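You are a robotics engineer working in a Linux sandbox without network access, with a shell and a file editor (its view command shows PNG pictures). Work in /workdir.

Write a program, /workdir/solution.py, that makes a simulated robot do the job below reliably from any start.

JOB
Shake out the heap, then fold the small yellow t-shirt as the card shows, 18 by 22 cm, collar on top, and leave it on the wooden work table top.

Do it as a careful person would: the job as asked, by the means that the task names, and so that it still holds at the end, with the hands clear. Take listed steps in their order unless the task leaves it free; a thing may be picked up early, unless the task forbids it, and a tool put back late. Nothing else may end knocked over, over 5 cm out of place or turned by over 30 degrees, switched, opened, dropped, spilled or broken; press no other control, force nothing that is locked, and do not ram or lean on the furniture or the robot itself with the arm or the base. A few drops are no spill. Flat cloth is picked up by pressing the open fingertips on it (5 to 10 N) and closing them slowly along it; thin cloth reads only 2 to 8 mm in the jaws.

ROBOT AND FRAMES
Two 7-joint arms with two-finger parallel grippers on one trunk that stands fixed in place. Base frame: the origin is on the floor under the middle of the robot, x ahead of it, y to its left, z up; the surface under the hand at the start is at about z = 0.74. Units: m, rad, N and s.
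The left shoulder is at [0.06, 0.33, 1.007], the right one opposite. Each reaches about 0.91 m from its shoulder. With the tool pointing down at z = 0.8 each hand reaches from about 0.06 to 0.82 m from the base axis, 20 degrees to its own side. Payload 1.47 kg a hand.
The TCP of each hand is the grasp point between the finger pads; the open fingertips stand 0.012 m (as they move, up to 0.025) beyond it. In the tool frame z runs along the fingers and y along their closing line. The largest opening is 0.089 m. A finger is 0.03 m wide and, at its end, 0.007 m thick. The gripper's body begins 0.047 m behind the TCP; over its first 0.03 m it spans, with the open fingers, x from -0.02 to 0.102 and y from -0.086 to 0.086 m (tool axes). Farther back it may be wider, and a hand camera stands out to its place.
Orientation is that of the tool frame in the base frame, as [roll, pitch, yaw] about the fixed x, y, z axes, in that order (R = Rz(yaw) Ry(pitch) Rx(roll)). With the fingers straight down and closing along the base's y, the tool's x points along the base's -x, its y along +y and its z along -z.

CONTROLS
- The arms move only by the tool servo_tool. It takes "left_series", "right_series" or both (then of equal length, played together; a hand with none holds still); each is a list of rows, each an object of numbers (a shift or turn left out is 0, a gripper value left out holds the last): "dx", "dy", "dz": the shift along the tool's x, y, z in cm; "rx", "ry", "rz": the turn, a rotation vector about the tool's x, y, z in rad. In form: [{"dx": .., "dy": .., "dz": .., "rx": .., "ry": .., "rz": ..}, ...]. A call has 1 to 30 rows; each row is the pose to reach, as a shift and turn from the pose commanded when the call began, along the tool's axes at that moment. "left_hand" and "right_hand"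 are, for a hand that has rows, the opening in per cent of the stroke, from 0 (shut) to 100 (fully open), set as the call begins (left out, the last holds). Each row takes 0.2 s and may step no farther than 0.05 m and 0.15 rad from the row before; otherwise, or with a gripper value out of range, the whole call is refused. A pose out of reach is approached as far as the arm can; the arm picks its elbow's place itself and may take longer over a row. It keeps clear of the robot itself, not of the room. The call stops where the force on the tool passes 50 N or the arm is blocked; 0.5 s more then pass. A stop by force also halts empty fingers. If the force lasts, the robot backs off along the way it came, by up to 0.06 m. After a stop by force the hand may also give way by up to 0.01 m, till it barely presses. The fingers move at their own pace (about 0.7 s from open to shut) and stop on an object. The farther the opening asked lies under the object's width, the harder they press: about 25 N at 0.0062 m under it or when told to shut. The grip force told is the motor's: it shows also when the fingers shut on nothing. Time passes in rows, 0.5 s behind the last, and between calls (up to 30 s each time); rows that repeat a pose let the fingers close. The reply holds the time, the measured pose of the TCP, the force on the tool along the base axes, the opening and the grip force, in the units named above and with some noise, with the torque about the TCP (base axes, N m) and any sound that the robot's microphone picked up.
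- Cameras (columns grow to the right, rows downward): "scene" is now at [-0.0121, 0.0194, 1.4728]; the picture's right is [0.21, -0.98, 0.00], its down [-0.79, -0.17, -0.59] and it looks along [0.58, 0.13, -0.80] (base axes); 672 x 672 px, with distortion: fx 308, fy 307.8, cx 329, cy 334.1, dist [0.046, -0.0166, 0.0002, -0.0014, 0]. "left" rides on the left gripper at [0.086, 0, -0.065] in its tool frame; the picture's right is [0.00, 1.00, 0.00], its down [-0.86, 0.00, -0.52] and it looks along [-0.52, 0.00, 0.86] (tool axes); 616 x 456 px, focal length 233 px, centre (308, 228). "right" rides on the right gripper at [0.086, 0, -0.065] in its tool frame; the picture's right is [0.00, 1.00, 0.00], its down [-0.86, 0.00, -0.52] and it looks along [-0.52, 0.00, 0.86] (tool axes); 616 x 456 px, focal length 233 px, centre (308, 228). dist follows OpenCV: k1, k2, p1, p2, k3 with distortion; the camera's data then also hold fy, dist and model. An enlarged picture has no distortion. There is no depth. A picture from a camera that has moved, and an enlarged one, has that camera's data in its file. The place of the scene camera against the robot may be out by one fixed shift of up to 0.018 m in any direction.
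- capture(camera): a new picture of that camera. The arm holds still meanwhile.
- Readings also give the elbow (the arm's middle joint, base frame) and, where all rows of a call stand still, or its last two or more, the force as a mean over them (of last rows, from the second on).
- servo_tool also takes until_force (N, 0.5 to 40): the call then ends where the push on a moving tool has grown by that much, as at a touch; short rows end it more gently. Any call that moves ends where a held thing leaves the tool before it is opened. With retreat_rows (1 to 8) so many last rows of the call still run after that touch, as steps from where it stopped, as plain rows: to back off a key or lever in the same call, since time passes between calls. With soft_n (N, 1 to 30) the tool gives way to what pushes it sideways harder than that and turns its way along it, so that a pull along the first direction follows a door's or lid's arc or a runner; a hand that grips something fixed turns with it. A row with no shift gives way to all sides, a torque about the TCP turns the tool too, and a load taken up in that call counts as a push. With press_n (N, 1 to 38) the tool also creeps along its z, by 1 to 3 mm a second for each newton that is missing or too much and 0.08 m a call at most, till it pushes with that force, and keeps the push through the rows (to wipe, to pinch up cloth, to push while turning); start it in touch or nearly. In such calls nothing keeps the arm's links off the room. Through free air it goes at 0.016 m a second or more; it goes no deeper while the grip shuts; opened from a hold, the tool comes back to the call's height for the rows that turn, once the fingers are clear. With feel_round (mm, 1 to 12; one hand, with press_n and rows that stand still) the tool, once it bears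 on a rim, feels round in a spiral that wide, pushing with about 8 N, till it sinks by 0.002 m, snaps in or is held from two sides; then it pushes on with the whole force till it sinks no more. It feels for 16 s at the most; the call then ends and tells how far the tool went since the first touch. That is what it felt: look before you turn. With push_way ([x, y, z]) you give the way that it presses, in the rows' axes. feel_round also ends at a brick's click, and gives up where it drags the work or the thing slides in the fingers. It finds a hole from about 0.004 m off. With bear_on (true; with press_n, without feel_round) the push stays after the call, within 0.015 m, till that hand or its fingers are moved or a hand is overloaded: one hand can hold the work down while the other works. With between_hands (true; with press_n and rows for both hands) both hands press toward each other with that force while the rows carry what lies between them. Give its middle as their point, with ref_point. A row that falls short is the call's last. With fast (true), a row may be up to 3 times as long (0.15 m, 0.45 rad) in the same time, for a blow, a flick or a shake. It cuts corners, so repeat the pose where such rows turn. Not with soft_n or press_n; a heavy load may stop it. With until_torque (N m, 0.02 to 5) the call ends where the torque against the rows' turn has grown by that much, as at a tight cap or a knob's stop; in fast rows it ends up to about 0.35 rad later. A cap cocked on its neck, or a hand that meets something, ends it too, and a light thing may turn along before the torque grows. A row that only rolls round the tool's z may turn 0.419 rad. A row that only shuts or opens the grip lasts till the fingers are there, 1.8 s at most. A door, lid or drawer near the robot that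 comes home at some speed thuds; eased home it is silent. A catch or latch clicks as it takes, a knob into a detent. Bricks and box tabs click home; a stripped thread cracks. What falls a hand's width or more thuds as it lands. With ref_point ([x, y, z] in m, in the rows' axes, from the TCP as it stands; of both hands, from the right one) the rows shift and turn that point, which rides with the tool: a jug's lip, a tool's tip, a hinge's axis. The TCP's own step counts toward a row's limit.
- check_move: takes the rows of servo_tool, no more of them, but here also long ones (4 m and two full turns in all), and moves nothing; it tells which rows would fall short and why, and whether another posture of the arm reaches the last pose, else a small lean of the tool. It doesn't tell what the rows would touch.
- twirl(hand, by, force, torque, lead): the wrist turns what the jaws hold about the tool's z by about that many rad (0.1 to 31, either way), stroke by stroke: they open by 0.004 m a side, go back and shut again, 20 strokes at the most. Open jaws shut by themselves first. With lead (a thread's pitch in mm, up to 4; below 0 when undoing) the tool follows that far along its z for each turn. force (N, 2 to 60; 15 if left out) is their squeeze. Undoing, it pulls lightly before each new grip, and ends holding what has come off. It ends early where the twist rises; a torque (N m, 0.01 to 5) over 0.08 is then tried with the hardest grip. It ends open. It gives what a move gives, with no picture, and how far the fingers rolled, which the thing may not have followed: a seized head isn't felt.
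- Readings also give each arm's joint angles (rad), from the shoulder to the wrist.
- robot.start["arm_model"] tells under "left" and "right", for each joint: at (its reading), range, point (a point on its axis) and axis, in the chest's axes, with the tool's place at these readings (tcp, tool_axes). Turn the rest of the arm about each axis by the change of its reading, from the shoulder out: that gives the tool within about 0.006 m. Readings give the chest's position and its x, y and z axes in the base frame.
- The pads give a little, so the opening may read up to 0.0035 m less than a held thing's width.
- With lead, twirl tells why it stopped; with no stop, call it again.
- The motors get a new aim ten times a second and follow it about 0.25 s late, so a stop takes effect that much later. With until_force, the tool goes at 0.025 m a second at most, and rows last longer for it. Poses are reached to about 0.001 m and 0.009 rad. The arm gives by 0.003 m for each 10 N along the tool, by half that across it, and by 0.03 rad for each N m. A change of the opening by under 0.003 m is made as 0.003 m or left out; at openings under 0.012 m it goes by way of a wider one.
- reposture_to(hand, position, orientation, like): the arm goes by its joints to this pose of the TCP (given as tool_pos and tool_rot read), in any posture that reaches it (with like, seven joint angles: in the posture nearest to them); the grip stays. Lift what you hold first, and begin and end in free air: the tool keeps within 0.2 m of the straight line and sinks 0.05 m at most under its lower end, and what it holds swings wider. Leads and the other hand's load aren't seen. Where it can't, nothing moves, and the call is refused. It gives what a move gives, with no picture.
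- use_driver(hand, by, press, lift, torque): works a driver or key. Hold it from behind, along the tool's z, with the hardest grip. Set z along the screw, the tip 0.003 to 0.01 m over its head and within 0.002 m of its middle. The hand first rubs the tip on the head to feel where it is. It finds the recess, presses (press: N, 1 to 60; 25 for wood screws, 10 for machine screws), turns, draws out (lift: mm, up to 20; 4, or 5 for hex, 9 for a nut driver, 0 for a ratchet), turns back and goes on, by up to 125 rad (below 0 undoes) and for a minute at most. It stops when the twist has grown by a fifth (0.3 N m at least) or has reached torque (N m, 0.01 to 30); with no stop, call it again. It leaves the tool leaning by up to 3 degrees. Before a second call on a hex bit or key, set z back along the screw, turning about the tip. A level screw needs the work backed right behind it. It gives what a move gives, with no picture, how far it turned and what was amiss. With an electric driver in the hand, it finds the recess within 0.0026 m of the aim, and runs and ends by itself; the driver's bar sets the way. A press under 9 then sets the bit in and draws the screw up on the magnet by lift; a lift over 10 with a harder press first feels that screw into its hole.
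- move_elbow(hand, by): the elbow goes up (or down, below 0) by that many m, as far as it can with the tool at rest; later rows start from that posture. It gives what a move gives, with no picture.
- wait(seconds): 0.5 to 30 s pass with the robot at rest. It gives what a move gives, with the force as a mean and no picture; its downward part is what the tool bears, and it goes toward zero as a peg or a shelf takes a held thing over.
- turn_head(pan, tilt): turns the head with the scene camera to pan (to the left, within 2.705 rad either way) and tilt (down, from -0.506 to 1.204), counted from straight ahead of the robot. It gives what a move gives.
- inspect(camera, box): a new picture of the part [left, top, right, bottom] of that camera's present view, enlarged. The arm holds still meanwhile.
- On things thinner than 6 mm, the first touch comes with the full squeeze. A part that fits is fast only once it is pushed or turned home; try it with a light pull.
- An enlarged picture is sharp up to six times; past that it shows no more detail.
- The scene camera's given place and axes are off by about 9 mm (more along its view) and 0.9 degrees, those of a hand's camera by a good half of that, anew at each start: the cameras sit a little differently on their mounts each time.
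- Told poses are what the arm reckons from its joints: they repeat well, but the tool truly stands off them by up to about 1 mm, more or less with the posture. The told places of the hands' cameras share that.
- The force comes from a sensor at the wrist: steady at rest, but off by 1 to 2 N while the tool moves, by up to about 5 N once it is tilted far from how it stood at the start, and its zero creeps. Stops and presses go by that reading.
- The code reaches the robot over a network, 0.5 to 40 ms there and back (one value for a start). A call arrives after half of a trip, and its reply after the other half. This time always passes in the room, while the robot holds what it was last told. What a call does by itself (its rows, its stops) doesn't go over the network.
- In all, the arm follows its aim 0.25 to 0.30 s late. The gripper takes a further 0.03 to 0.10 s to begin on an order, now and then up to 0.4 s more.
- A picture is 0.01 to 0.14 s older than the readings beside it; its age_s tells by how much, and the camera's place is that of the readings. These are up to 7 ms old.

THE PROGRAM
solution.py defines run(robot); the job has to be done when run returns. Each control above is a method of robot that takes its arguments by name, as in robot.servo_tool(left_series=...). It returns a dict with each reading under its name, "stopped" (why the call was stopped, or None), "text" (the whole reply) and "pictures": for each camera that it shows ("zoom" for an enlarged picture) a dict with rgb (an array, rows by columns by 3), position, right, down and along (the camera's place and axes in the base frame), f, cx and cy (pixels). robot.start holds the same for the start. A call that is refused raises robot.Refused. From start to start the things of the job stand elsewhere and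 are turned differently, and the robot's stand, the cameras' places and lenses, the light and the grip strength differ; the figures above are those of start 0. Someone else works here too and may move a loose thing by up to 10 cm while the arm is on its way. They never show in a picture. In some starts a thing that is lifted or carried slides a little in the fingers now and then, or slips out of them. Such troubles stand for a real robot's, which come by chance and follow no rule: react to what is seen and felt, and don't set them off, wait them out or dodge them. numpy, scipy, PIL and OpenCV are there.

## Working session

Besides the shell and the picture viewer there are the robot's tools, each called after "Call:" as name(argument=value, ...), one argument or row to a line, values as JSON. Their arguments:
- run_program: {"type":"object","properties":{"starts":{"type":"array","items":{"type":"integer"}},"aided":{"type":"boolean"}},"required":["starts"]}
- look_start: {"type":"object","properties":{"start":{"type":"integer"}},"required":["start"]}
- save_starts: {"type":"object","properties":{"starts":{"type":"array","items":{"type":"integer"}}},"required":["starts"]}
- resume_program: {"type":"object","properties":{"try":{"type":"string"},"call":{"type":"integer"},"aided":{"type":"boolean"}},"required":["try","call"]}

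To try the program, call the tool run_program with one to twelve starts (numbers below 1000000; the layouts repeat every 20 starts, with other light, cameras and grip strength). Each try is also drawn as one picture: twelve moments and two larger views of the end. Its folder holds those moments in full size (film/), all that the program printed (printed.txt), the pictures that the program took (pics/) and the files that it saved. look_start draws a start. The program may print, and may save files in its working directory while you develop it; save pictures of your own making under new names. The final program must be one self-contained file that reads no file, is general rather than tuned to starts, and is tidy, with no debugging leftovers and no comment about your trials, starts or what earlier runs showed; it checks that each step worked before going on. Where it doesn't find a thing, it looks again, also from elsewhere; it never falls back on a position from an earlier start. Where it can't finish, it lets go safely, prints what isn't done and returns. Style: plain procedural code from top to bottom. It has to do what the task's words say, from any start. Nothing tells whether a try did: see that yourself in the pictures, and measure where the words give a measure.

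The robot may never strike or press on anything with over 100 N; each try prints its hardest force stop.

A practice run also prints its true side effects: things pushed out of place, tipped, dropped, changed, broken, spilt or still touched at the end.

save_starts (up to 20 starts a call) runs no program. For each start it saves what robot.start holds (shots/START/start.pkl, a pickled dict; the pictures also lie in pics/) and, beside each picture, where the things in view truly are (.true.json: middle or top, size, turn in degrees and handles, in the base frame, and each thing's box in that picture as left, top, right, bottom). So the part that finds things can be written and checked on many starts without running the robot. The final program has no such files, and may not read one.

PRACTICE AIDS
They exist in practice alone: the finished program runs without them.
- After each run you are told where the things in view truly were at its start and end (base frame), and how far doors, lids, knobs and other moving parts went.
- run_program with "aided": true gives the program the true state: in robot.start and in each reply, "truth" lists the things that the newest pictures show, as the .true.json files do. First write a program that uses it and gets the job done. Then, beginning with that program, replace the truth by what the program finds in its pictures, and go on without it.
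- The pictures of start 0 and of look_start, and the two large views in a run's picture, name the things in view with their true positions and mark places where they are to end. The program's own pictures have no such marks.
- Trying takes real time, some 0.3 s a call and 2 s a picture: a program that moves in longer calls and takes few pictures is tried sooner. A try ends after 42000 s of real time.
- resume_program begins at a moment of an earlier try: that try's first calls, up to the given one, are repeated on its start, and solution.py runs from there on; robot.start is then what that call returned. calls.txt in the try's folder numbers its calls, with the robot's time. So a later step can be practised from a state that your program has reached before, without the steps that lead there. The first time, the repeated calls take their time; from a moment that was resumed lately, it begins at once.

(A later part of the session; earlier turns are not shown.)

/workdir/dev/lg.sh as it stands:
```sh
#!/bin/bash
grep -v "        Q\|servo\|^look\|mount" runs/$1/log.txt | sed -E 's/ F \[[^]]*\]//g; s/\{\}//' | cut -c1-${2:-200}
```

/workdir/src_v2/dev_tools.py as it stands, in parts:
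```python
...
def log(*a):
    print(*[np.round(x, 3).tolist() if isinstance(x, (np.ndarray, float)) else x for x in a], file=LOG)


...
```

View /workdir/tmp/a.png

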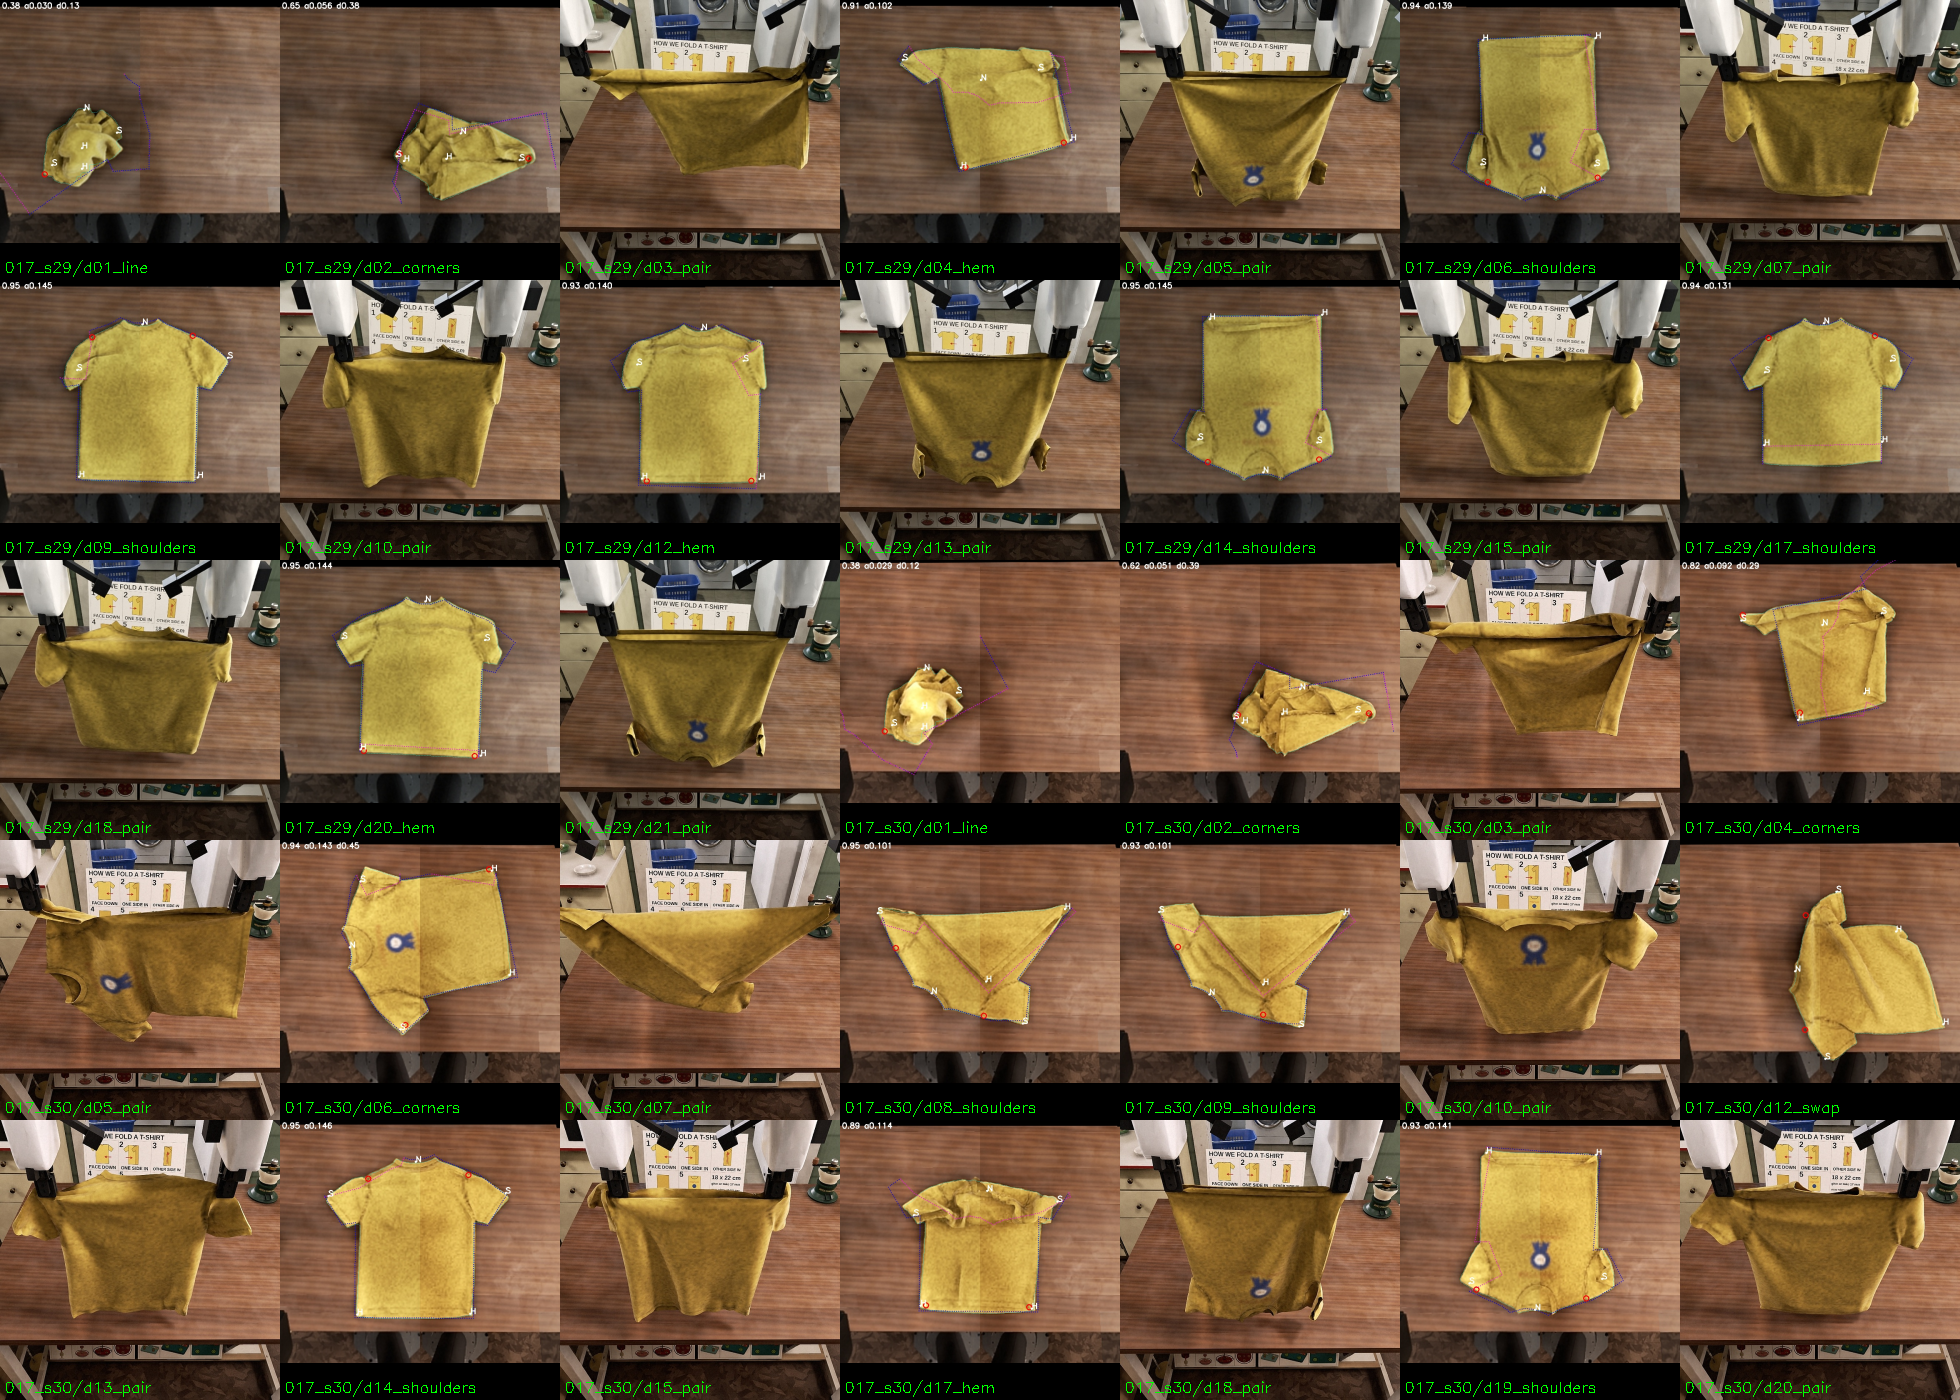

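View /workdir/tmp/b.png

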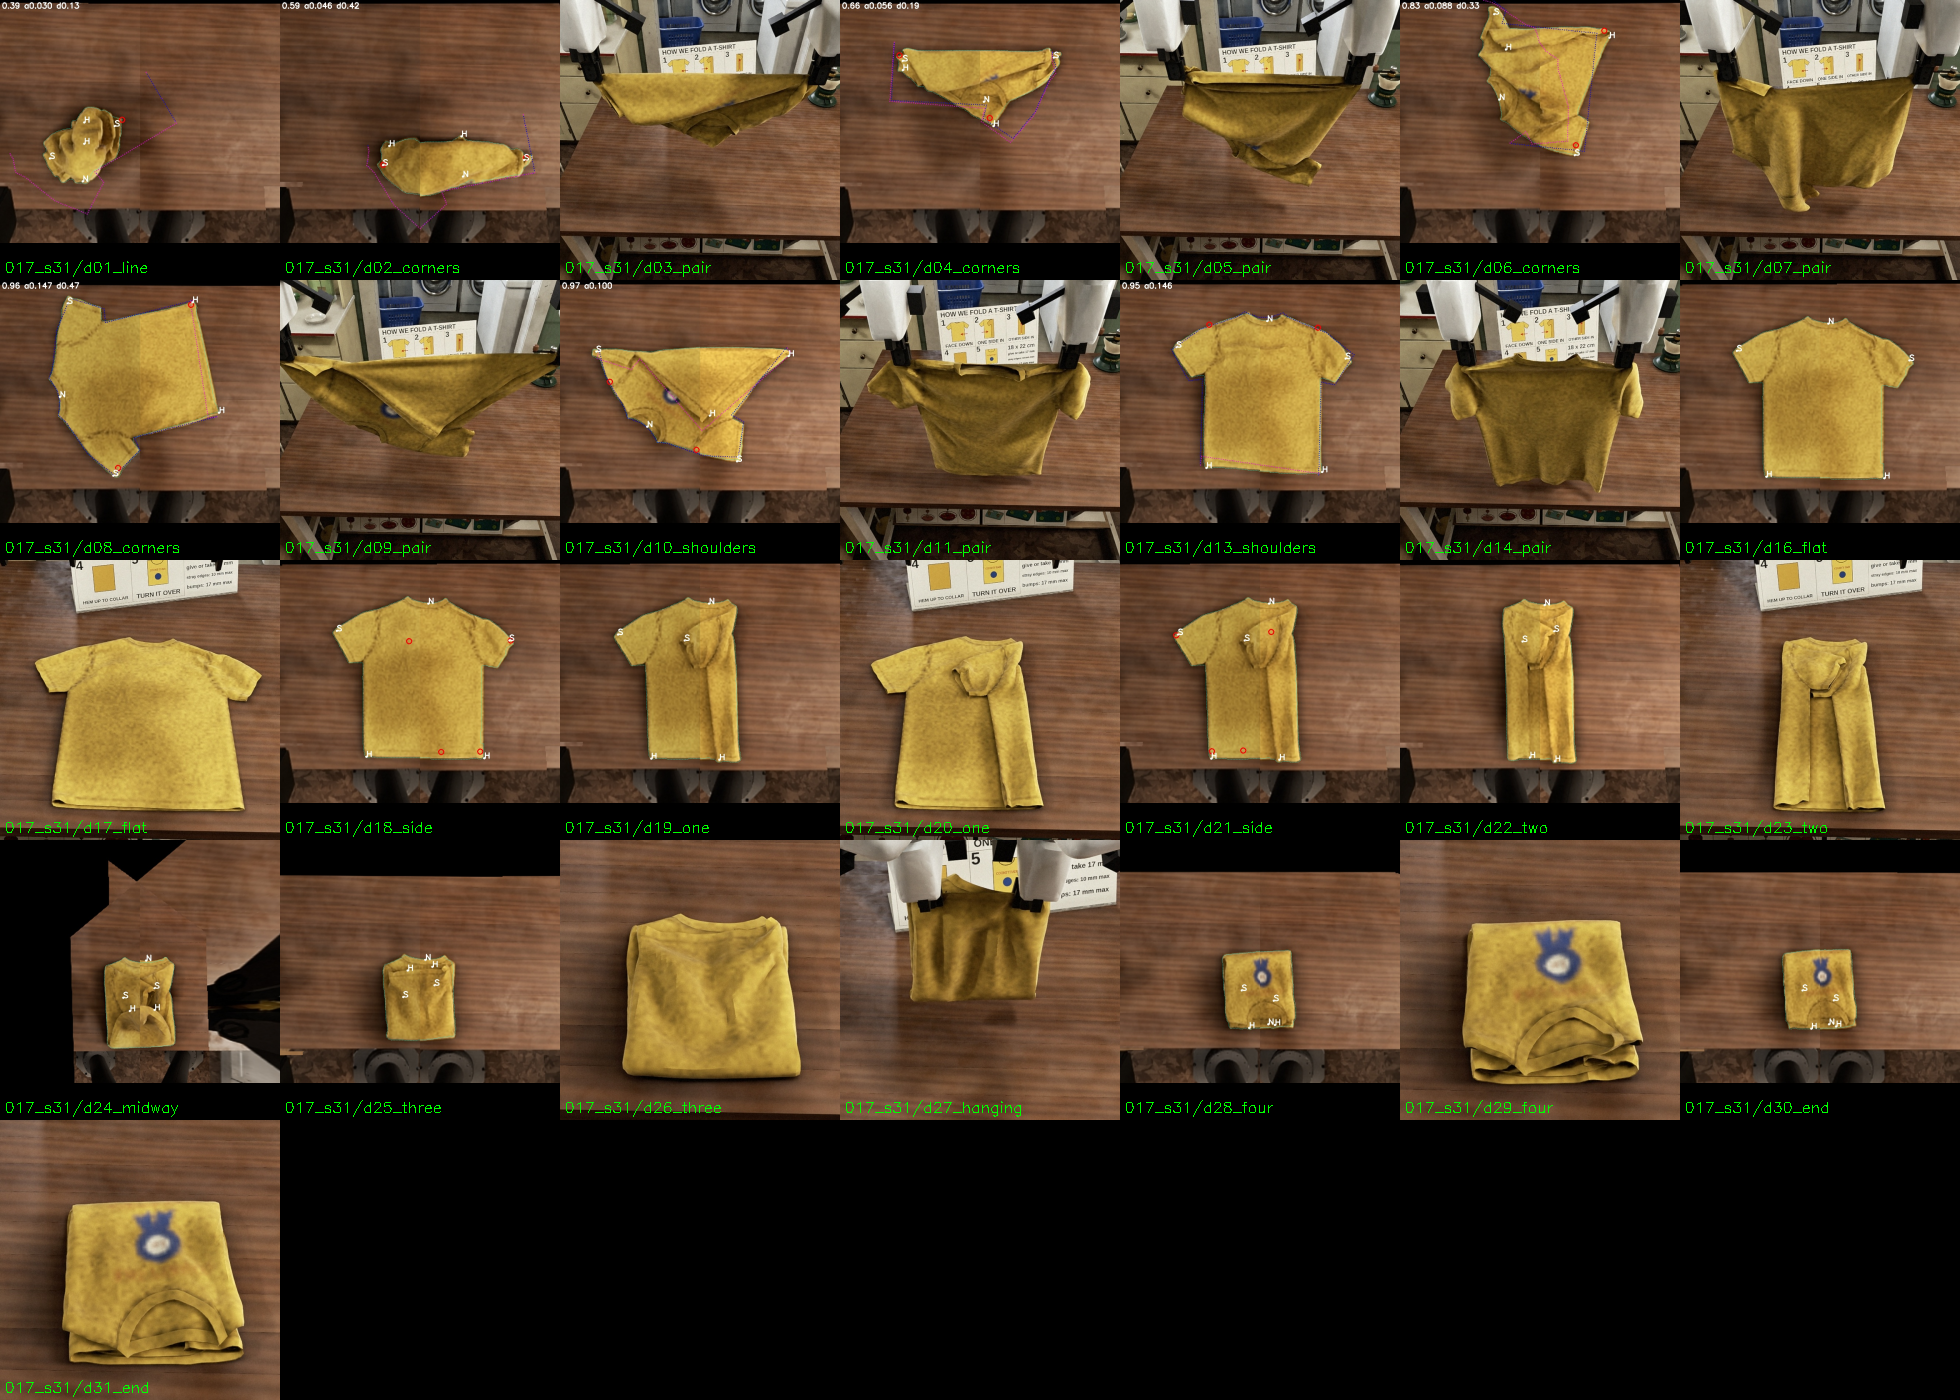

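```bash
cd /workdir; for s in 23 24 31; do echo "--- $s"; dev/lg.sh 017_start$s 200 | sed -n '/## flat/,$p' | grep -v "^   far\|^   near\|REPOST\|pressed\|^   side" | awk '!(/ T H/ && $0==p){print} {p=$0}' | sed -E 's/ open [0-9.]+//; s/, /,/g'; done | cut -c1-170
```

```text
--- 23
## flat frame [0.439,0.003] 0.012
   L [0.156,0.158,0.157,0.159,0.159,0.157,0.158,0.158,0.158,0.158,0.16,0.159,0.161,0.207,0.219,0.23,0.242,0.236,0.204,0.177,0.111,0.065]
   R [-0.154,-0.158,-0.159,-0.157,-0.157,-0.159,-0.158,-0.158,-0.158,-0.158,-0.159,-0.159,-0.161,-0.211,-0.227,-0.242,-0.252,-0.228,-0.204,-0.179,-0.135,-0.071]
     T H [[0.452,-0.154,0.754],[0.444,0.151,0.753]] S [[0.78,0.245,0.745],[0.78,-0.24,0.744]] N [0.87,0.001,0.742] top 0.759 
  closed t 188.9 | l [0.466,-0.145,0.743] w 0.0024 | r [0.775,-0.237,0.742] w 0.0024
     T H [[0.455,-0.145,0.753],[0.437,0.138,0.753]] S [[0.775,0.24,0.746],[0.782,-0.237,0.744]] N [0.865,-0.004,0.742] top 0.761 
  folded t 193.3 | l [0.462,-0.058,0.761] w 0.0024 | r [0.769,0.045,0.762] w 0.0024
     T H [[0.449,-0.054,0.766],[0.438,0.139,0.753]] S [[0.775,0.24,0.746],[0.774,0.043,0.766]] N [0.866,-0.003,0.742] top 0.782 
  released t 195.9 | l [0.445,0.003,0.842] w 0.0396 | r [0.743,0.084,0.843] w 0.0404
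     T H [[0.449,-0.049,0.753],[0.438,0.139,0.753]] S [[0.775,0.24,0.746],[0.769,0.046,0.762]] N [0.866,-0.003,0.742] top 0.773 
## one frame [0.436,-0.009] 0.039
   L [0.155,0.157,0.158,0.159,0.158,0.157,0.159,0.158,0.159,0.158,0.157,0.159,0.158,0.205,0.214,0.227,0.239,0.24,0.205,0.174,0.11,0.061]
   R [-0.089,-0.092,-0.093,-0.093,-0.092,-0.093,-0.09,-0.089,-0.089,-0.092,-0.093,-0.094,-0.094,-0.095,-0.094,-0.095,-0.098,-0.098,-0.101,-0.1,-0.095,-0.071]
   crease [-0.089,-0.098] 0.004
     T H [[0.449,-0.049,0.753],[0.437,0.141,0.752]] S [[0.777,0.24,0.744],[0.769,0.046,0.762]] N [0.866,-0.003,0.742] top 0.773 
  closed t 212.1 | l [0.77,0.24,0.743] w 0.0019 | r [0.453,0.138,0.742] w 0.0024
     T H [[0.444,-0.033,0.754],[0.447,0.137,0.749]] S [[0.778,0.241,0.744],[0.763,0.058,0.761]] N [0.862,0.008,0.742] top 0.773 
  folded t 216.6 | l [0.78,-0.038,0.768] w 0.0019 | r [0.455,0.056,0.762] w 0.0024
     T H [[0.444,-0.034,0.754],[0.447,0.053,0.766]] S [[0.786,-0.037,0.773],[0.765,0.03,0.758]] N [0.863,0.008,0.742] top 0.778 
  released t 219.4 | l [0.753,-0.079,0.848] w 0.04 | r [0.441,-0.006,0.843] w 0.0404
     T H [[0.444,-0.034,0.754],[0.446,0.041,0.752]] S [[0.782,-0.04,0.766],[0.764,0.034,0.76]] N [0.863,0.008,0.742] top 0.772 
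## two frame [0.433,0.007] 0.009
   L [0.084,0.088,0.09,0.092,0.092,0.091,0.091,0.091,0.089,0.091,0.09,0.092,0.092,0.09,0.092,0.092,0.091,0.091,0.093,0.093,0.093,0.063]
   R [-0.09,-0.09,-0.092,-0.09,-0.091,-0.091,-0.089,-0.089,-0.089,-0.089,-0.092,-0.092,-0.092,-0.092,-0.092,-0.09,-0.093,-0.091,-0.093,-0.093,-0.085,-0.061]
   widths [0.18,0.184]
     T H [[0.446,-0.031,0.75],[0.446,0.035,0.754]] S [[0.782,-0.04,0.766],[0.764,0.034,0.76]] N [0.863,0.008,0.742] top 0.772 
  closed t 232.9 | l [0.439,0.064,0.746] w 0.0024 | r [0.44,-0.051,0.745] w 0.0019
     T H [[0.437,-0.028,0.748],[0.441,0.034,0.755]] S [[0.769,-0.04,0.765],[0.754,0.035,0.76]] N [0.854,0.006,0.742] top 0.772 
MISSED
  missed t 232.9 | l [0.439,0.064,0.746] w 0.0024 | r [0.44,-0.051,0.745] w 0.0019
     T H [[0.437,-0.028,0.748],[0.441,0.034,0.755]] S [[0.769,-0.04,0.765],[0.754,0.035,0.76]] N [0.854,0.006,0.742] top 0.772 
  released t 234.9 | l [0.434,0.07,0.832] w 0.0484 | r [0.436,-0.057,0.83] w 0.0492
     T H [[0.447,-0.026,0.752],[0.448,0.034,0.755]] S [[0.769,-0.04,0.765],[0.754,0.035,0.76]] N [0.854,0.006,0.742] top 0.772 
## two frame [0.439,0.006] 0.011
   L [0.088,0.09,0.09,0.092,0.092,0.093,0.093,0.093,0.093,0.095,0.094,0.094,0.092,0.092,0.094,0.093,0.091,0.091,0.091,0.09,0.074,nan]
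   R [-0.094,-0.094,-0.092,-0.092,-0.092,-0.093,-0.091,-0.091,-0.091,-0.091,-0.094,-0.092,-0.092,-0.092,-0.093,-0.093,-0.093,-0.093,-0.093,-0.09,-0.07,nan]
   widths [0.184,0.185]
     T H [[0.447,-0.025,0.751],[0.448,0.034,0.755]] S [[0.769,-0.04,0.765],[0.754,0.035,0.76]] N [0.854,0.006,0.742] top 0.772 
  closed t 245.5 | l [0.451,0.065,0.745] w 0.0036 | r [0.452,-0.052,0.746] w 0.0029
     T H [[0.452,-0.028,0.765],[0.444,0.039,0.759]] S [[0.768,-0.04,0.765],[0.752,0.035,0.76]] N [0.853,0.007,0.742] top 0.772 
   collar seen 0.248
  folded t 251.5 | l [0.591,0.067,0.771] w 0.0036 | r [0.593,-0.051,0.772] w 0.0029
     T H [[0.596,-0.027,0.789],[0.586,0.039,0.787]] S [[0.568,-0.037,0.753],[0.547,0.039,0.756]] N [0.645,0.011,0.742] top 0.793 
  released t 254.2 | l [0.626,0.072,0.861] w 0.0396 | r [0.628,-0.055,0.86] w 0.04
     T H [[0.619,-0.027,0.767],[0.625,0.04,0.753]] S [[0.567,-0.037,0.754],[0.546,0.04,0.757]] N [0.644,0.011,0.742] top 0.786 
## three frame [0.427,0.008] 0.021
   L [0.095,0.094,0.094,0.095,0.095,0.095,0.094,0.092,0.093,0.093,0.081]
   R [-0.093,-0.094,-0.094,-0.095,-0.095,-0.095,-0.094,-0.094,-0.093,-0.087,-0.071]
   widths [0.19,0.187] length 0.225
     T H [[0.621,-0.028,0.76],[0.624,0.04,0.754]] S [[0.568,-0.037,0.746],[0.547,0.04,0.755]] N [0.645,0.011,0.742] top 0.776 
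  closed t 266.5 | l [0.603,0.068,0.748] w 0.0084 | r [0.606,-0.043,0.748] w 0.0084
     T H [[0.61,-0.027,0.76],[0.622,0.046,0.759]] S [[0.577,-0.035,0.747],[0.559,0.039,0.756]] N [0.626,0.014,0.756] top 0.779 
  hanging t 268.8 | l [0.725,0.074,0.982] w 0.0076 | r [0.727,-0.045,0.981] w 0.0067
     T H [[0.725,-0.028,0.994],[0.737,0.05,0.999]] S [[0.727,-0.032,0.949],[0.719,0.043,0.928]] N [0.743,0.014,0.994] top 1.012 
  turned t 272.2 | l [0.506,0.066,0.761] w 0.0076 | r [0.508,-0.05,0.761] w 0.0067
     T H [[0.507,-0.033,0.773],[0.514,0.044,0.78]] S [[0.553,-0.038,0.749],[0.56,0.041,0.752]] N [0.522,0.009,0.775] top 0.792 
  released t 274.3 | l [0.453,0.069,0.846] w 0.0492 | r [0.456,-0.056,0.847] w 0.0492
     T H [[0.469,-0.031,0.758],[0.464,0.026,0.754]] S [[0.553,-0.038,0.749],[0.56,0.041,0.753]] N [0.531,0.012,0.782] top 0.81 
     T H [[0.469,-0.031,0.758],[0.464,0.026,0.754]] S [[0.553,-0.038,0.749],[0.56,0.041,0.753]] N [0.53,0.012,0.783] top 0.811 
## four frame [0.463,0.004] 0.102
   L [0.077,0.089,0.087,0.088,0.089,0.089,0.089,0.089,0.091,0.091,nan]
   R [-0.086,-0.088,-0.088,-0.088,-0.086,-0.086,-0.089,-0.091,-0.091,-0.095,nan]
     T H [[0.47,-0.032,0.757],[0.465,0.023,0.752]] S [[0.554,-0.04,0.749],[0.561,0.042,0.753]] N [0.48,0.002,0.755] top 0.772 
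## end frame [0.461,0.004] 0.086
   L [0.084,0.093,0.091,0.091,0.09,0.092,0.09,0.09,0.093,0.093,nan]
   R [-0.09,-0.092,-0.092,-0.092,-0.091,-0.089,-0.091,-0.092,-0.092,-0.094,nan]
   END widths [0.183,0.183] length 0.211 stray 0.002 skew 0.003 rosette [0.155,-0.006]
RESULT []
end 295.2 15:55:40
--- 24
## flat frame [0.439,-0.004] -0.003
   L [0.157,0.161,0.161,0.161,0.161,0.161,0.161,0.161,0.161,0.162,0.162,0.162,0.166,0.212,0.222,0.232,0.24,0.236,0.196,0.142,0.096,0.064]
   R [-0.159,-0.161,-0.161,-0.161,-0.161,-0.161,-0.163,-0.163,-0.163,-0.16,-0.16,-0.16,-0.16,-0.206,-0.218,-0.228,-0.24,-0.24,-0.208,-0.164,-0.118,-0.062]
     T H [[0.448,-0.16,0.752],[0.452,0.15,0.755]] S [[0.794,0.229,0.743],[0.793,-0.243,0.743]] N [0.864,0.001,0.742] top 0.767 
  closed t 177.2 | l [0.466,-0.156,0.742] w 0.0025 | r [0.785,-0.241,0.743] w 0.0025
     T H [[0.445,-0.156,0.747],[0.441,0.139,0.755]] S [[0.787,0.228,0.744],[0.79,-0.24,0.749]] N [0.863,-0.003,0.742] top 0.766 
  folded t 181.8 | l [0.465,-0.061,0.764] w 0.0025 | r [0.783,0.025,0.763] w 0.0025
     T H [[0.444,-0.061,0.762],[0.442,0.139,0.755]] S [[0.787,0.228,0.744],[0.785,0.025,0.77]] N [0.864,-0.003,0.742] top 0.783 
  released t 184.3 | l [0.448,0.0,0.843] w 0.0395 | r [0.757,0.065,0.845] w 0.0405
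     T H [[0.448,-0.047,0.75],[0.442,0.139,0.755]] S [[0.787,0.228,0.744],[0.775,0.028,0.764]] N [0.864,-0.004,0.742] top 0.766 
## one frame [0.435,-0.018] 0.041
   L [0.156,0.162,0.161,0.162,0.161,0.16,0.162,0.161,0.16,0.161,0.16,0.162,0.163,0.206,0.215,0.226,0.233,0.239,0.214,0.153,0.106,0.063]
   R [-0.094,-0.095,-0.095,-0.096,-0.095,-0.096,-0.095,-0.094,-0.094,-0.095,-0.094,-0.095,-0.094,-0.092,-0.091,-0.092,-0.095,-0.098,-0.099,-0.099,-0.1,-0.065]
   crease [-0.095,-0.095] 0.005
     T H [[0.448,-0.047,0.75],[0.443,0.137,0.755]] S [[0.79,0.228,0.741],[0.775,0.028,0.764]] N [0.864,-0.004,0.742] top 0.766 
  closed t 202.8 | l [0.776,0.228,0.742] w 0.0015 | r [0.45,0.135,0.743] w 0.0025
     T H [[0.444,-0.033,0.75],[0.45,0.135,0.757]] S [[0.79,0.234,0.741],[0.772,0.03,0.763]] N [0.862,-0.003,0.742] top 0.764 
  folded t 207.1 | l [0.784,-0.038,0.768] w 0.0015 | r [0.453,0.033,0.762] w 0.0025
     T H [[0.444,-0.034,0.751],[0.449,0.026,0.775]] S [[0.796,-0.032,0.776],[0.771,0.02,0.761]] N [0.862,-0.004,0.742] top 0.777 
  released t 210.2 | l [0.757,-0.08,0.846] w 0.0395 | r [0.439,-0.029,0.843] w 0.0405
     T H [[0.444,-0.034,0.751],[0.445,0.011,0.758]] S [[0.793,-0.038,0.764],[0.77,0.025,0.759]] N [0.862,-0.004,0.742] top 0.771 
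## two frame [0.433,-0.007] 0.016
   L [0.088,0.09,0.092,0.093,0.095,0.095,0.094,0.094,0.094,0.096,0.095,0.097,0.095,0.094,0.094,0.094,0.095,0.097,0.099,0.1,0.098,0.062]
   R [-0.09,-0.092,-0.094,-0.095,-0.095,-0.093,-0.094,-0.092,-0.092,-0.095,-0.095,-0.095,-0.096,-0.094,-0.094,-0.094,-0.097,-0.097,-0.099,-0.1,-0.1,-0.062]
   widths [0.185,0.194]
     T H [[0.444,-0.032,0.751],[0.445,0.013,0.758]] S [[0.793,-0.038,0.764],[0.77,0.025,0.759]] N [0.862,-0.004,0.742] top 0.771 
  closed t 225.2 | l [0.442,0.05,0.747] w 0.0029 | r [0.443,-0.065,0.747] w 0.0029
     T H [[0.435,-0.032,0.751],[0.435,0.013,0.757]] S [[0.78,-0.039,0.763],[0.759,0.024,0.759]] N [0.851,-0.006,0.742] top 0.772 
   collar seen 0.254
  folded t 231.2 | l [0.602,0.054,0.773] w 0.0029 | r [0.605,-0.064,0.773] w 0.0029
     T H [[0.615,-0.027,0.778],[0.611,0.019,0.776]] S [[0.585,-0.043,0.752],[0.562,0.024,0.754]] N [0.649,-0.008,0.742] top 0.789 
  released t 233.9 | l [0.638,0.059,0.862] w 0.0395 | r [0.641,-0.069,0.862] w 0.0401
     T H [[0.627,-0.029,0.744],[0.624,0.014,0.744]] S [[0.585,-0.043,0.753],[0.561,0.024,0.754]] N [0.649,-0.008,0.742] top 0.776 
## three frame [0.43,-0.006] 0.013
   L [0.093,0.095,0.095,0.094,0.096,0.098,0.098,0.097,0.099,0.103,0.083]
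   R [-0.093,-0.095,-0.095,-0.094,-0.096,-0.096,-0.098,-0.099,-0.099,-0.099,-0.087]
   widths [0.186,0.199] length 0.228
     T H [[0.628,-0.029,0.744],[0.624,0.014,0.744]] S [[0.585,-0.042,0.746],[0.561,0.023,0.752]] N [0.649,-0.009,0.742] top 0.773 
  closed t 245.2 | l [0.609,0.052,0.748] w 0.0087 | r [0.61,-0.06,0.748] w 0.008
     T H [[0.62,-0.04,0.749],[0.624,0.024,0.76]] S [[0.599,-0.04,0.745],[0.576,0.022,0.752]] N [0.646,0.0,0.745] top 0.775 
  hanging t 247.8 | l [0.723,0.057,0.983] w 0.0072 | r [0.723,-0.062,0.984] w 0.0072
     T H [[0.731,-0.042,0.989],[0.73,0.03,0.998]] S [[0.723,-0.041,0.968],[0.728,0.028,0.942]] N [0.77,0.016,0.985] top 1.009 
  turned t 250.8 | l [0.503,0.052,0.762] w 0.0076 | r [0.505,-0.063,0.762] w 0.0072
     T H [[0.514,-0.044,0.767],[0.511,0.026,0.778]] S [[0.516,-0.044,0.751],[0.543,0.027,0.751]] N [0.542,0.014,0.777] top 0.788 
  released t 252.9 | l [0.451,0.057,0.848] w 0.0488 | r [0.453,-0.069,0.848] w 0.0481
     T H [[0.473,-0.038,0.764],[0.467,0.011,0.759]] S [[0.519,-0.045,0.752],[0.543,0.027,0.752]] N [0.546,0.014,0.775] top 0.802 
## four frame [0.448,-0.008] 0.042
   L [0.076,0.084,0.097,0.096,0.093,0.094,0.091,0.093,0.096,0.095,0.022]
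   R [-0.092,-0.091,-0.092,-0.096,-0.095,-0.094,-0.093,-0.094,-0.093,-0.093,-0.084]
     T H [[0.47,-0.039,0.761],[0.467,0.011,0.758]] S [[0.519,-0.046,0.75],[0.542,0.028,0.753]] N [0.514,0.01,0.77] top 0.784 
## end frame [0.446,-0.004] 0.015
   L [0.075,0.101,0.1,0.096,0.094,0.094,0.091,0.095,0.095,0.096,0.07]
   R [-0.095,-0.095,-0.096,-0.1,-0.098,-0.097,-0.095,-0.093,-0.091,-0.092,-0.09]
   END widths [0.199,0.183] length 0.218 stray 0.004 skew 0.007 rosette [0.162,-0.001]
RESULT ['its size is off']
end 273.0 15:47:08
--- 31
## flat frame [0.443,-0.006] 0.007
   L [0.159,0.161,0.163,0.163,0.162,0.162,0.162,0.162,0.162,0.162,0.162,0.161,0.161,0.205,0.217,0.227,0.239,0.239,0.21,0.176,0.116,0.064]
   R [-0.167,-0.167,-0.159,-0.159,-0.162,-0.162,-0.162,-0.162,-0.162,-0.162,-0.162,-0.163,-0.211,-0.223,-0.229,-0.249,-0.239,-0.219,-0.196,-0.144,-0.104,-0.072]
     T H [[0.442,-0.173,0.742],[0.446,0.147,0.754]] S [[0.788,0.227,0.748],[0.764,-0.242,0.741]] N [0.862,-0.021,0.742] top 0.756 
  closed t 217.9 | l [0.464,-0.163,0.743] w 0.0036 | r [0.765,-0.245,0.746] w 0.0024
     T H [[0.446,-0.165,0.741],[0.441,0.134,0.754]] S [[0.778,0.224,0.748],[0.768,-0.246,0.742]] N [0.862,-0.023,0.742] top 0.757 
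  folded t 221.4 | l [0.459,-0.057,0.764] w 0.0033 | r [0.76,0.032,0.765] w 0.0024
     T H [[0.443,-0.061,0.756],[0.441,0.134,0.754]] S [[0.778,0.224,0.748],[0.764,0.03,0.762]] N [0.862,-0.023,0.742] top 0.779 
  released t 224.1 | l [0.442,0.004,0.845] w 0.0405 | r [0.738,0.071,0.848] w 0.0405
     T H [[0.438,-0.051,0.757],[0.441,0.134,0.754]] S [[0.778,0.224,0.748],[0.762,0.043,0.75]] N [0.862,-0.023,0.742] top 0.768 
## one frame [0.441,-0.02] 0.031
   L [0.159,0.162,0.162,0.163,0.163,0.162,0.161,0.163,0.162,0.163,0.163,0.162,0.164,0.209,0.22,0.232,0.243,0.241,0.212,0.181,0.123,0.068]
   R [-0.089,-0.088,-0.086,-0.085,-0.086,-0.084,-0.085,-0.086,-0.084,-0.085,-0.083,-0.086,-0.087,-0.085,-0.084,-0.084,-0.081,-0.084,-0.088,-0.093,-0.092,-0.072]
   crease [-0.085,-0.085] 0.008
     T H [[0.438,-0.051,0.757],[0.442,0.132,0.754]] S [[0.783,0.226,0.741],[0.762,0.043,0.75]] N [0.862,-0.023,0.742] top 0.768 
  closed t 242.1 | l [0.778,0.228,0.743] w 0.0021 | r [0.462,0.133,0.745] w 0.0024
     T H [[0.434,-0.038,0.757],[0.446,0.132,0.756]] S [[0.785,0.229,0.743],[0.759,0.053,0.749]] N [0.859,-0.012,0.742] top 0.768 
  folded t 246.2 | l [0.786,-0.03,0.772] w 0.0021 | r [0.463,0.047,0.764] w 0.0024
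     T H [[0.434,-0.039,0.757],[0.443,0.041,0.768]] S [[0.792,-0.029,0.776],[0.759,0.048,0.747]] N [0.859,-0.012,0.742] top 0.776 
  released t 248.8 | l [0.758,-0.071,0.85] w 0.0399 | r [0.448,-0.016,0.844] w 0.0405
     T H [[0.434,-0.039,0.757],[0.444,0.028,0.752]] S [[0.787,-0.037,0.76],[0.759,0.048,0.747]] N [0.859,-0.012,0.742] top 0.767 
## two frame [0.439,-0.002] 0.03
   L [0.093,0.092,0.092,0.093,0.093,0.092,0.091,0.091,0.09,0.092,0.091,0.09,0.092,0.091,0.093,0.092,0.091,0.095,0.096,0.094,0.091,0.05]
   R [-0.095,-0.094,-0.092,-0.093,-0.092,-0.09,-0.091,-0.091,-0.09,-0.091,-0.091,-0.094,-0.094,-0.093,-0.092,-0.092,-0.089,-0.091,-0.096,-0.101,-0.097,-0.076]
   widths [0.183,0.185]
     T H [[0.435,-0.039,0.756],[0.445,0.028,0.753]] S [[0.787,-0.037,0.76],[0.759,0.048,0.747]] N [0.859,-0.012,0.742] top 0.767 
  closed t 266.0 | l [0.442,0.056,0.748] w 0.0027 | r [0.445,-0.06,0.748] w 0.0033
     T H [[0.442,-0.041,0.759],[0.437,0.025,0.754]] S [[0.775,-0.036,0.76],[0.749,0.049,0.747]] N [0.849,-0.013,0.742] top 0.767 
   collar seen 0.254
  folded t 271.4 | l [0.608,0.061,0.774] w 0.0027 | r [0.611,-0.057,0.773] w 0.0033
     T H [[0.61,-0.037,0.785],[0.609,0.028,0.779]] S [[0.587,-0.038,0.752],[0.554,0.046,0.746]] N [0.655,-0.014,0.742] top 0.791 
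  released t 274.2 | l [0.643,0.066,0.862] w 0.0396 | r [0.647,-0.06,0.863] w 0.0399
     T H [[0.636,-0.032,0.745],[0.627,0.034,0.748]] S [[0.586,-0.038,0.754],[0.554,0.046,0.746]] N [0.655,-0.014,0.742] top 0.78 
## three frame [0.439,-0.004] 0.062
   L [0.094,0.093,0.094,0.095,0.096,0.094,0.095,0.096,0.095,0.095,0.09]
   R [-0.092,-0.095,-0.095,-0.094,-0.095,-0.094,-0.096,-0.095,-0.096,-0.099,-0.092]
   widths [0.187,0.192] length 0.233
     T H [[0.638,-0.031,0.747],[0.628,0.034,0.747]] S [[0.586,-0.038,0.747],[0.554,0.046,0.746]] N [0.655,-0.014,0.742] top 0.775 
  closed t 285.6 | l [0.619,0.063,0.748] w 0.0057 | r [0.627,-0.049,0.751] w 0.0084
     T H [[0.629,-0.029,0.753],[0.631,0.043,0.752]] S [[0.597,-0.036,0.748],[0.564,0.046,0.746]] N [0.644,-0.013,0.745] top 0.776 
  hanging t 288.6 | l [0.725,0.075,0.983] w 0.0051 | r [0.732,-0.045,0.982] w 0.0069
     T H [[0.732,-0.025,0.986],[0.733,0.056,0.992]] S [[0.733,-0.025,0.945],[0.74,0.062,0.916]] N [0.746,-0.008,0.987] top 1.009 
  turned t 291.2 | l [0.506,0.06,0.765] w 0.0051 | r [0.514,-0.057,0.766] w 0.0072
     T H [[0.513,-0.038,0.77],[0.514,0.042,0.774]] S [[0.544,-0.036,0.749],[0.572,0.049,0.759]] N [0.525,-0.022,0.773] top 0.799 
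  released t 293.3 | l [0.453,0.061,0.851] w 0.0492 | r [0.461,-0.065,0.851] w 0.0489
     T H [[0.478,-0.039,0.768],[0.471,0.03,0.756]] S [[0.544,-0.036,0.75],[0.573,0.05,0.759]] N [0.48,-0.021,0.761] top 0.786 
     T H [[0.479,-0.039,0.768],[0.471,0.03,0.756]] S [[0.544,-0.036,0.75],[0.573,0.05,0.759]] N [0.48,-0.021,0.761] top 0.786 
## four frame [0.47,-0.003] 0.071
   L [0.09,0.094,0.097,0.096,0.094,0.097,0.095,0.096,0.095,0.095,0.066]
   R [-0.089,-0.096,-0.098,-0.095,-0.095,-0.096,-0.095,-0.095,-0.096,-0.096,-0.081]
     T H [[0.475,-0.042,0.755],[0.469,0.025,0.749]] S [[0.545,-0.036,0.75],[0.572,0.049,0.757]] N [0.481,-0.023,0.75] top 0.77 
## end frame [0.468,-0.005] 0.08
   L [0.09,0.098,0.097,0.097,0.095,0.096,0.096,0.095,0.095,0.095,0.09]
   R [-0.089,-0.097,-0.098,-0.096,-0.096,-0.095,-0.095,-0.094,-0.096,-0.096,-0.093]
   END widths [0.196,0.189] length 0.218 stray 0.002 skew 0.004 rosette [0.16,-0.016]
RESULT ['its size is off']
end 313.1 16:05:25
```

```bash
cd /workdir; cat dev/stereo.py; ls runs/017_start22/pics | tail -8; grep mount runs/017_start22/log.txt
```

```text
"""stereo.py run left_no right_no ... : height maps from the two hand cameras"""
import sys, json, glob, re, numpy as np, cv2
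from PIL import Image
from scipy.spatial.transform import Rotation
src = open('/workdir/src/a_base.py').read() + open('/workdir/src/b_see.py').read()
g = {}; exec(src, g); g['log'] = lambda *a: None
def load(f, err):
    p = json.load(open(f[:-4] + '.json')); p = {k: np.array(v) if isinstance(v, list) else v for k, v in p.items()}
    p['rgb'] = np.array(Image.open(f).convert('RGB'))
    axes = np.stack([p['right'], p['down'], p['along']], 1)
    p['position'] = p['position'] + axes @ err[:3]
    p['right'], p['down'], p['along'] = (axes @ Rotation.from_rotvec(err[3:]).as_matrix()).T
    return p
def heights(pl, pr, centre, half=0.15):
    xs = np.arange(centre[0] + half, centre[0] - half, -0.001); ys = np.arange(centre[1] + half, centre[1] - half, -0.001)
    G = np.stack(np.meshgrid(xs, ys, indexing='ij'), -1)
    hs = np.arange(-0.006, 0.06, 0.001); costs = []; ims = []
    for h in hs:
        v = []
        for p in (pl, pr):
            px = g['project'](p, np.dstack([G, np.full(G.shape[:2], 0.74 + h)])).astype(np.float32)
            rgb = cv2.remap(p['rgb'], px[..., 0], px[..., 1], cv2.INTER_CUBIC)
            a = np.log(rgb.astype(np.float32)[..., :2].sum(-1) + 10)
            a = cv2.GaussianBlur(a, (0, 0), 1.2) - cv2.GaussianBlur(a, (0, 0), 6)
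            v.append(a)
        ims.append(rgb)
        B = lambda x: cv2.GaussianBlur(x, (0, 0), 8)
        costs.append(B(v[0] * v[1]) / np.sqrt(B(v[0] ** 2) * B(v[1] ** 2)))
    costs = np.array(costs); k = costs.argmax(0)
    return hs[k], costs.max(0), np.take_along_axis(np.array(ims), k[None, ..., None], 0)[0]
if __name__ == '__main__':
    out = []
    E = {'left': np.array([-1.398, -1.054, 9.753, 1.081, -1.505, -4.065]) / 1000, 'right': np.array([4.373, -3.739, -4.588, 0.329, 1.596, 1.496]) / 1000}
    for a in sys.argv[1:]:
        run, k, x = a.split(':')
        L = sorted(glob.glob(f'/workdir/runs/{run}/pics/*_left.png'))[int(k)]; R = sorted(glob.glob(f'/workdir/runs/{run}/pics/*_right.png'))[int(k)]
        h, c, im = heights(load(L, E['left']), load(R, E['right']), (float(x), 0))
        col = cv2.applyColorMap(np.clip(h / 0.05 * 255, 0, 255).astype(np.uint8), cv2.COLORMAP_TURBO)[..., ::-1]
        col = cv2.resize(col, None, fx=1.6, fy=1.6); im = cv2.resize(im, None, fx=1.6, fy=1.6)
        for i in range(20, 300, 22):
            for j in range(30, 290, 24):
                if c[i, j] > 0.5: cv2.putText(col, '%d' % round(h[i, j] * 1000), (int(j * 1.6) - 8, int(i * 1.6) + 4), 0, 0.42, (255, 255, 255), 1)
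        cv2.putText(im, a, (4, 16), 0, 0.5, (255, 255, 255), 1)
        out.append(np.vstack([im, col]))
    Image.fromarray(np.hstack(out)).save('/workdir/tmp/a.png')
189_zoom.json
189_zoom.png
196_left.json
196_left.png
197_right.json
197_right.png
198_zoom.json
198_zoom.png
   mount [-84.75, 50.75, 92.0, 52.0] [-1.785, 0.127, -2.32, -0.236, -1.156, -2.943] 0.733
   mount [-87.75, 55.5, 86.75, 54.5] [0.276, -1.814, -3.764, 0.022, 0.652, 2.433] 0.981
```

```bash
cd /workdir; python3 - <<'E'
s=open('dev/stereo.py').read()
s=s.replace("        run, k, x = a.split(':')\n","        run, k, x = a.split(':')\n        ms=[eval(re.findall(r'\\[.*?\\]',l)[1]) for l in open(f'/workdir/runs/{run}/log.txt') if 'mount' in l]\n        if len(ms)==2: E=dict(left=np.array(ms[0])/1000,right=np.array(ms[1])/1000)\n")
open('dev/stereo.py','w').write(s)
E
python3 dev/stereo.py 017_start22:-1:0.57 017_start23:-1:0.57 017_start24:-1:0.56 017_start31:-1:0.58
```

```text
(no output)
```

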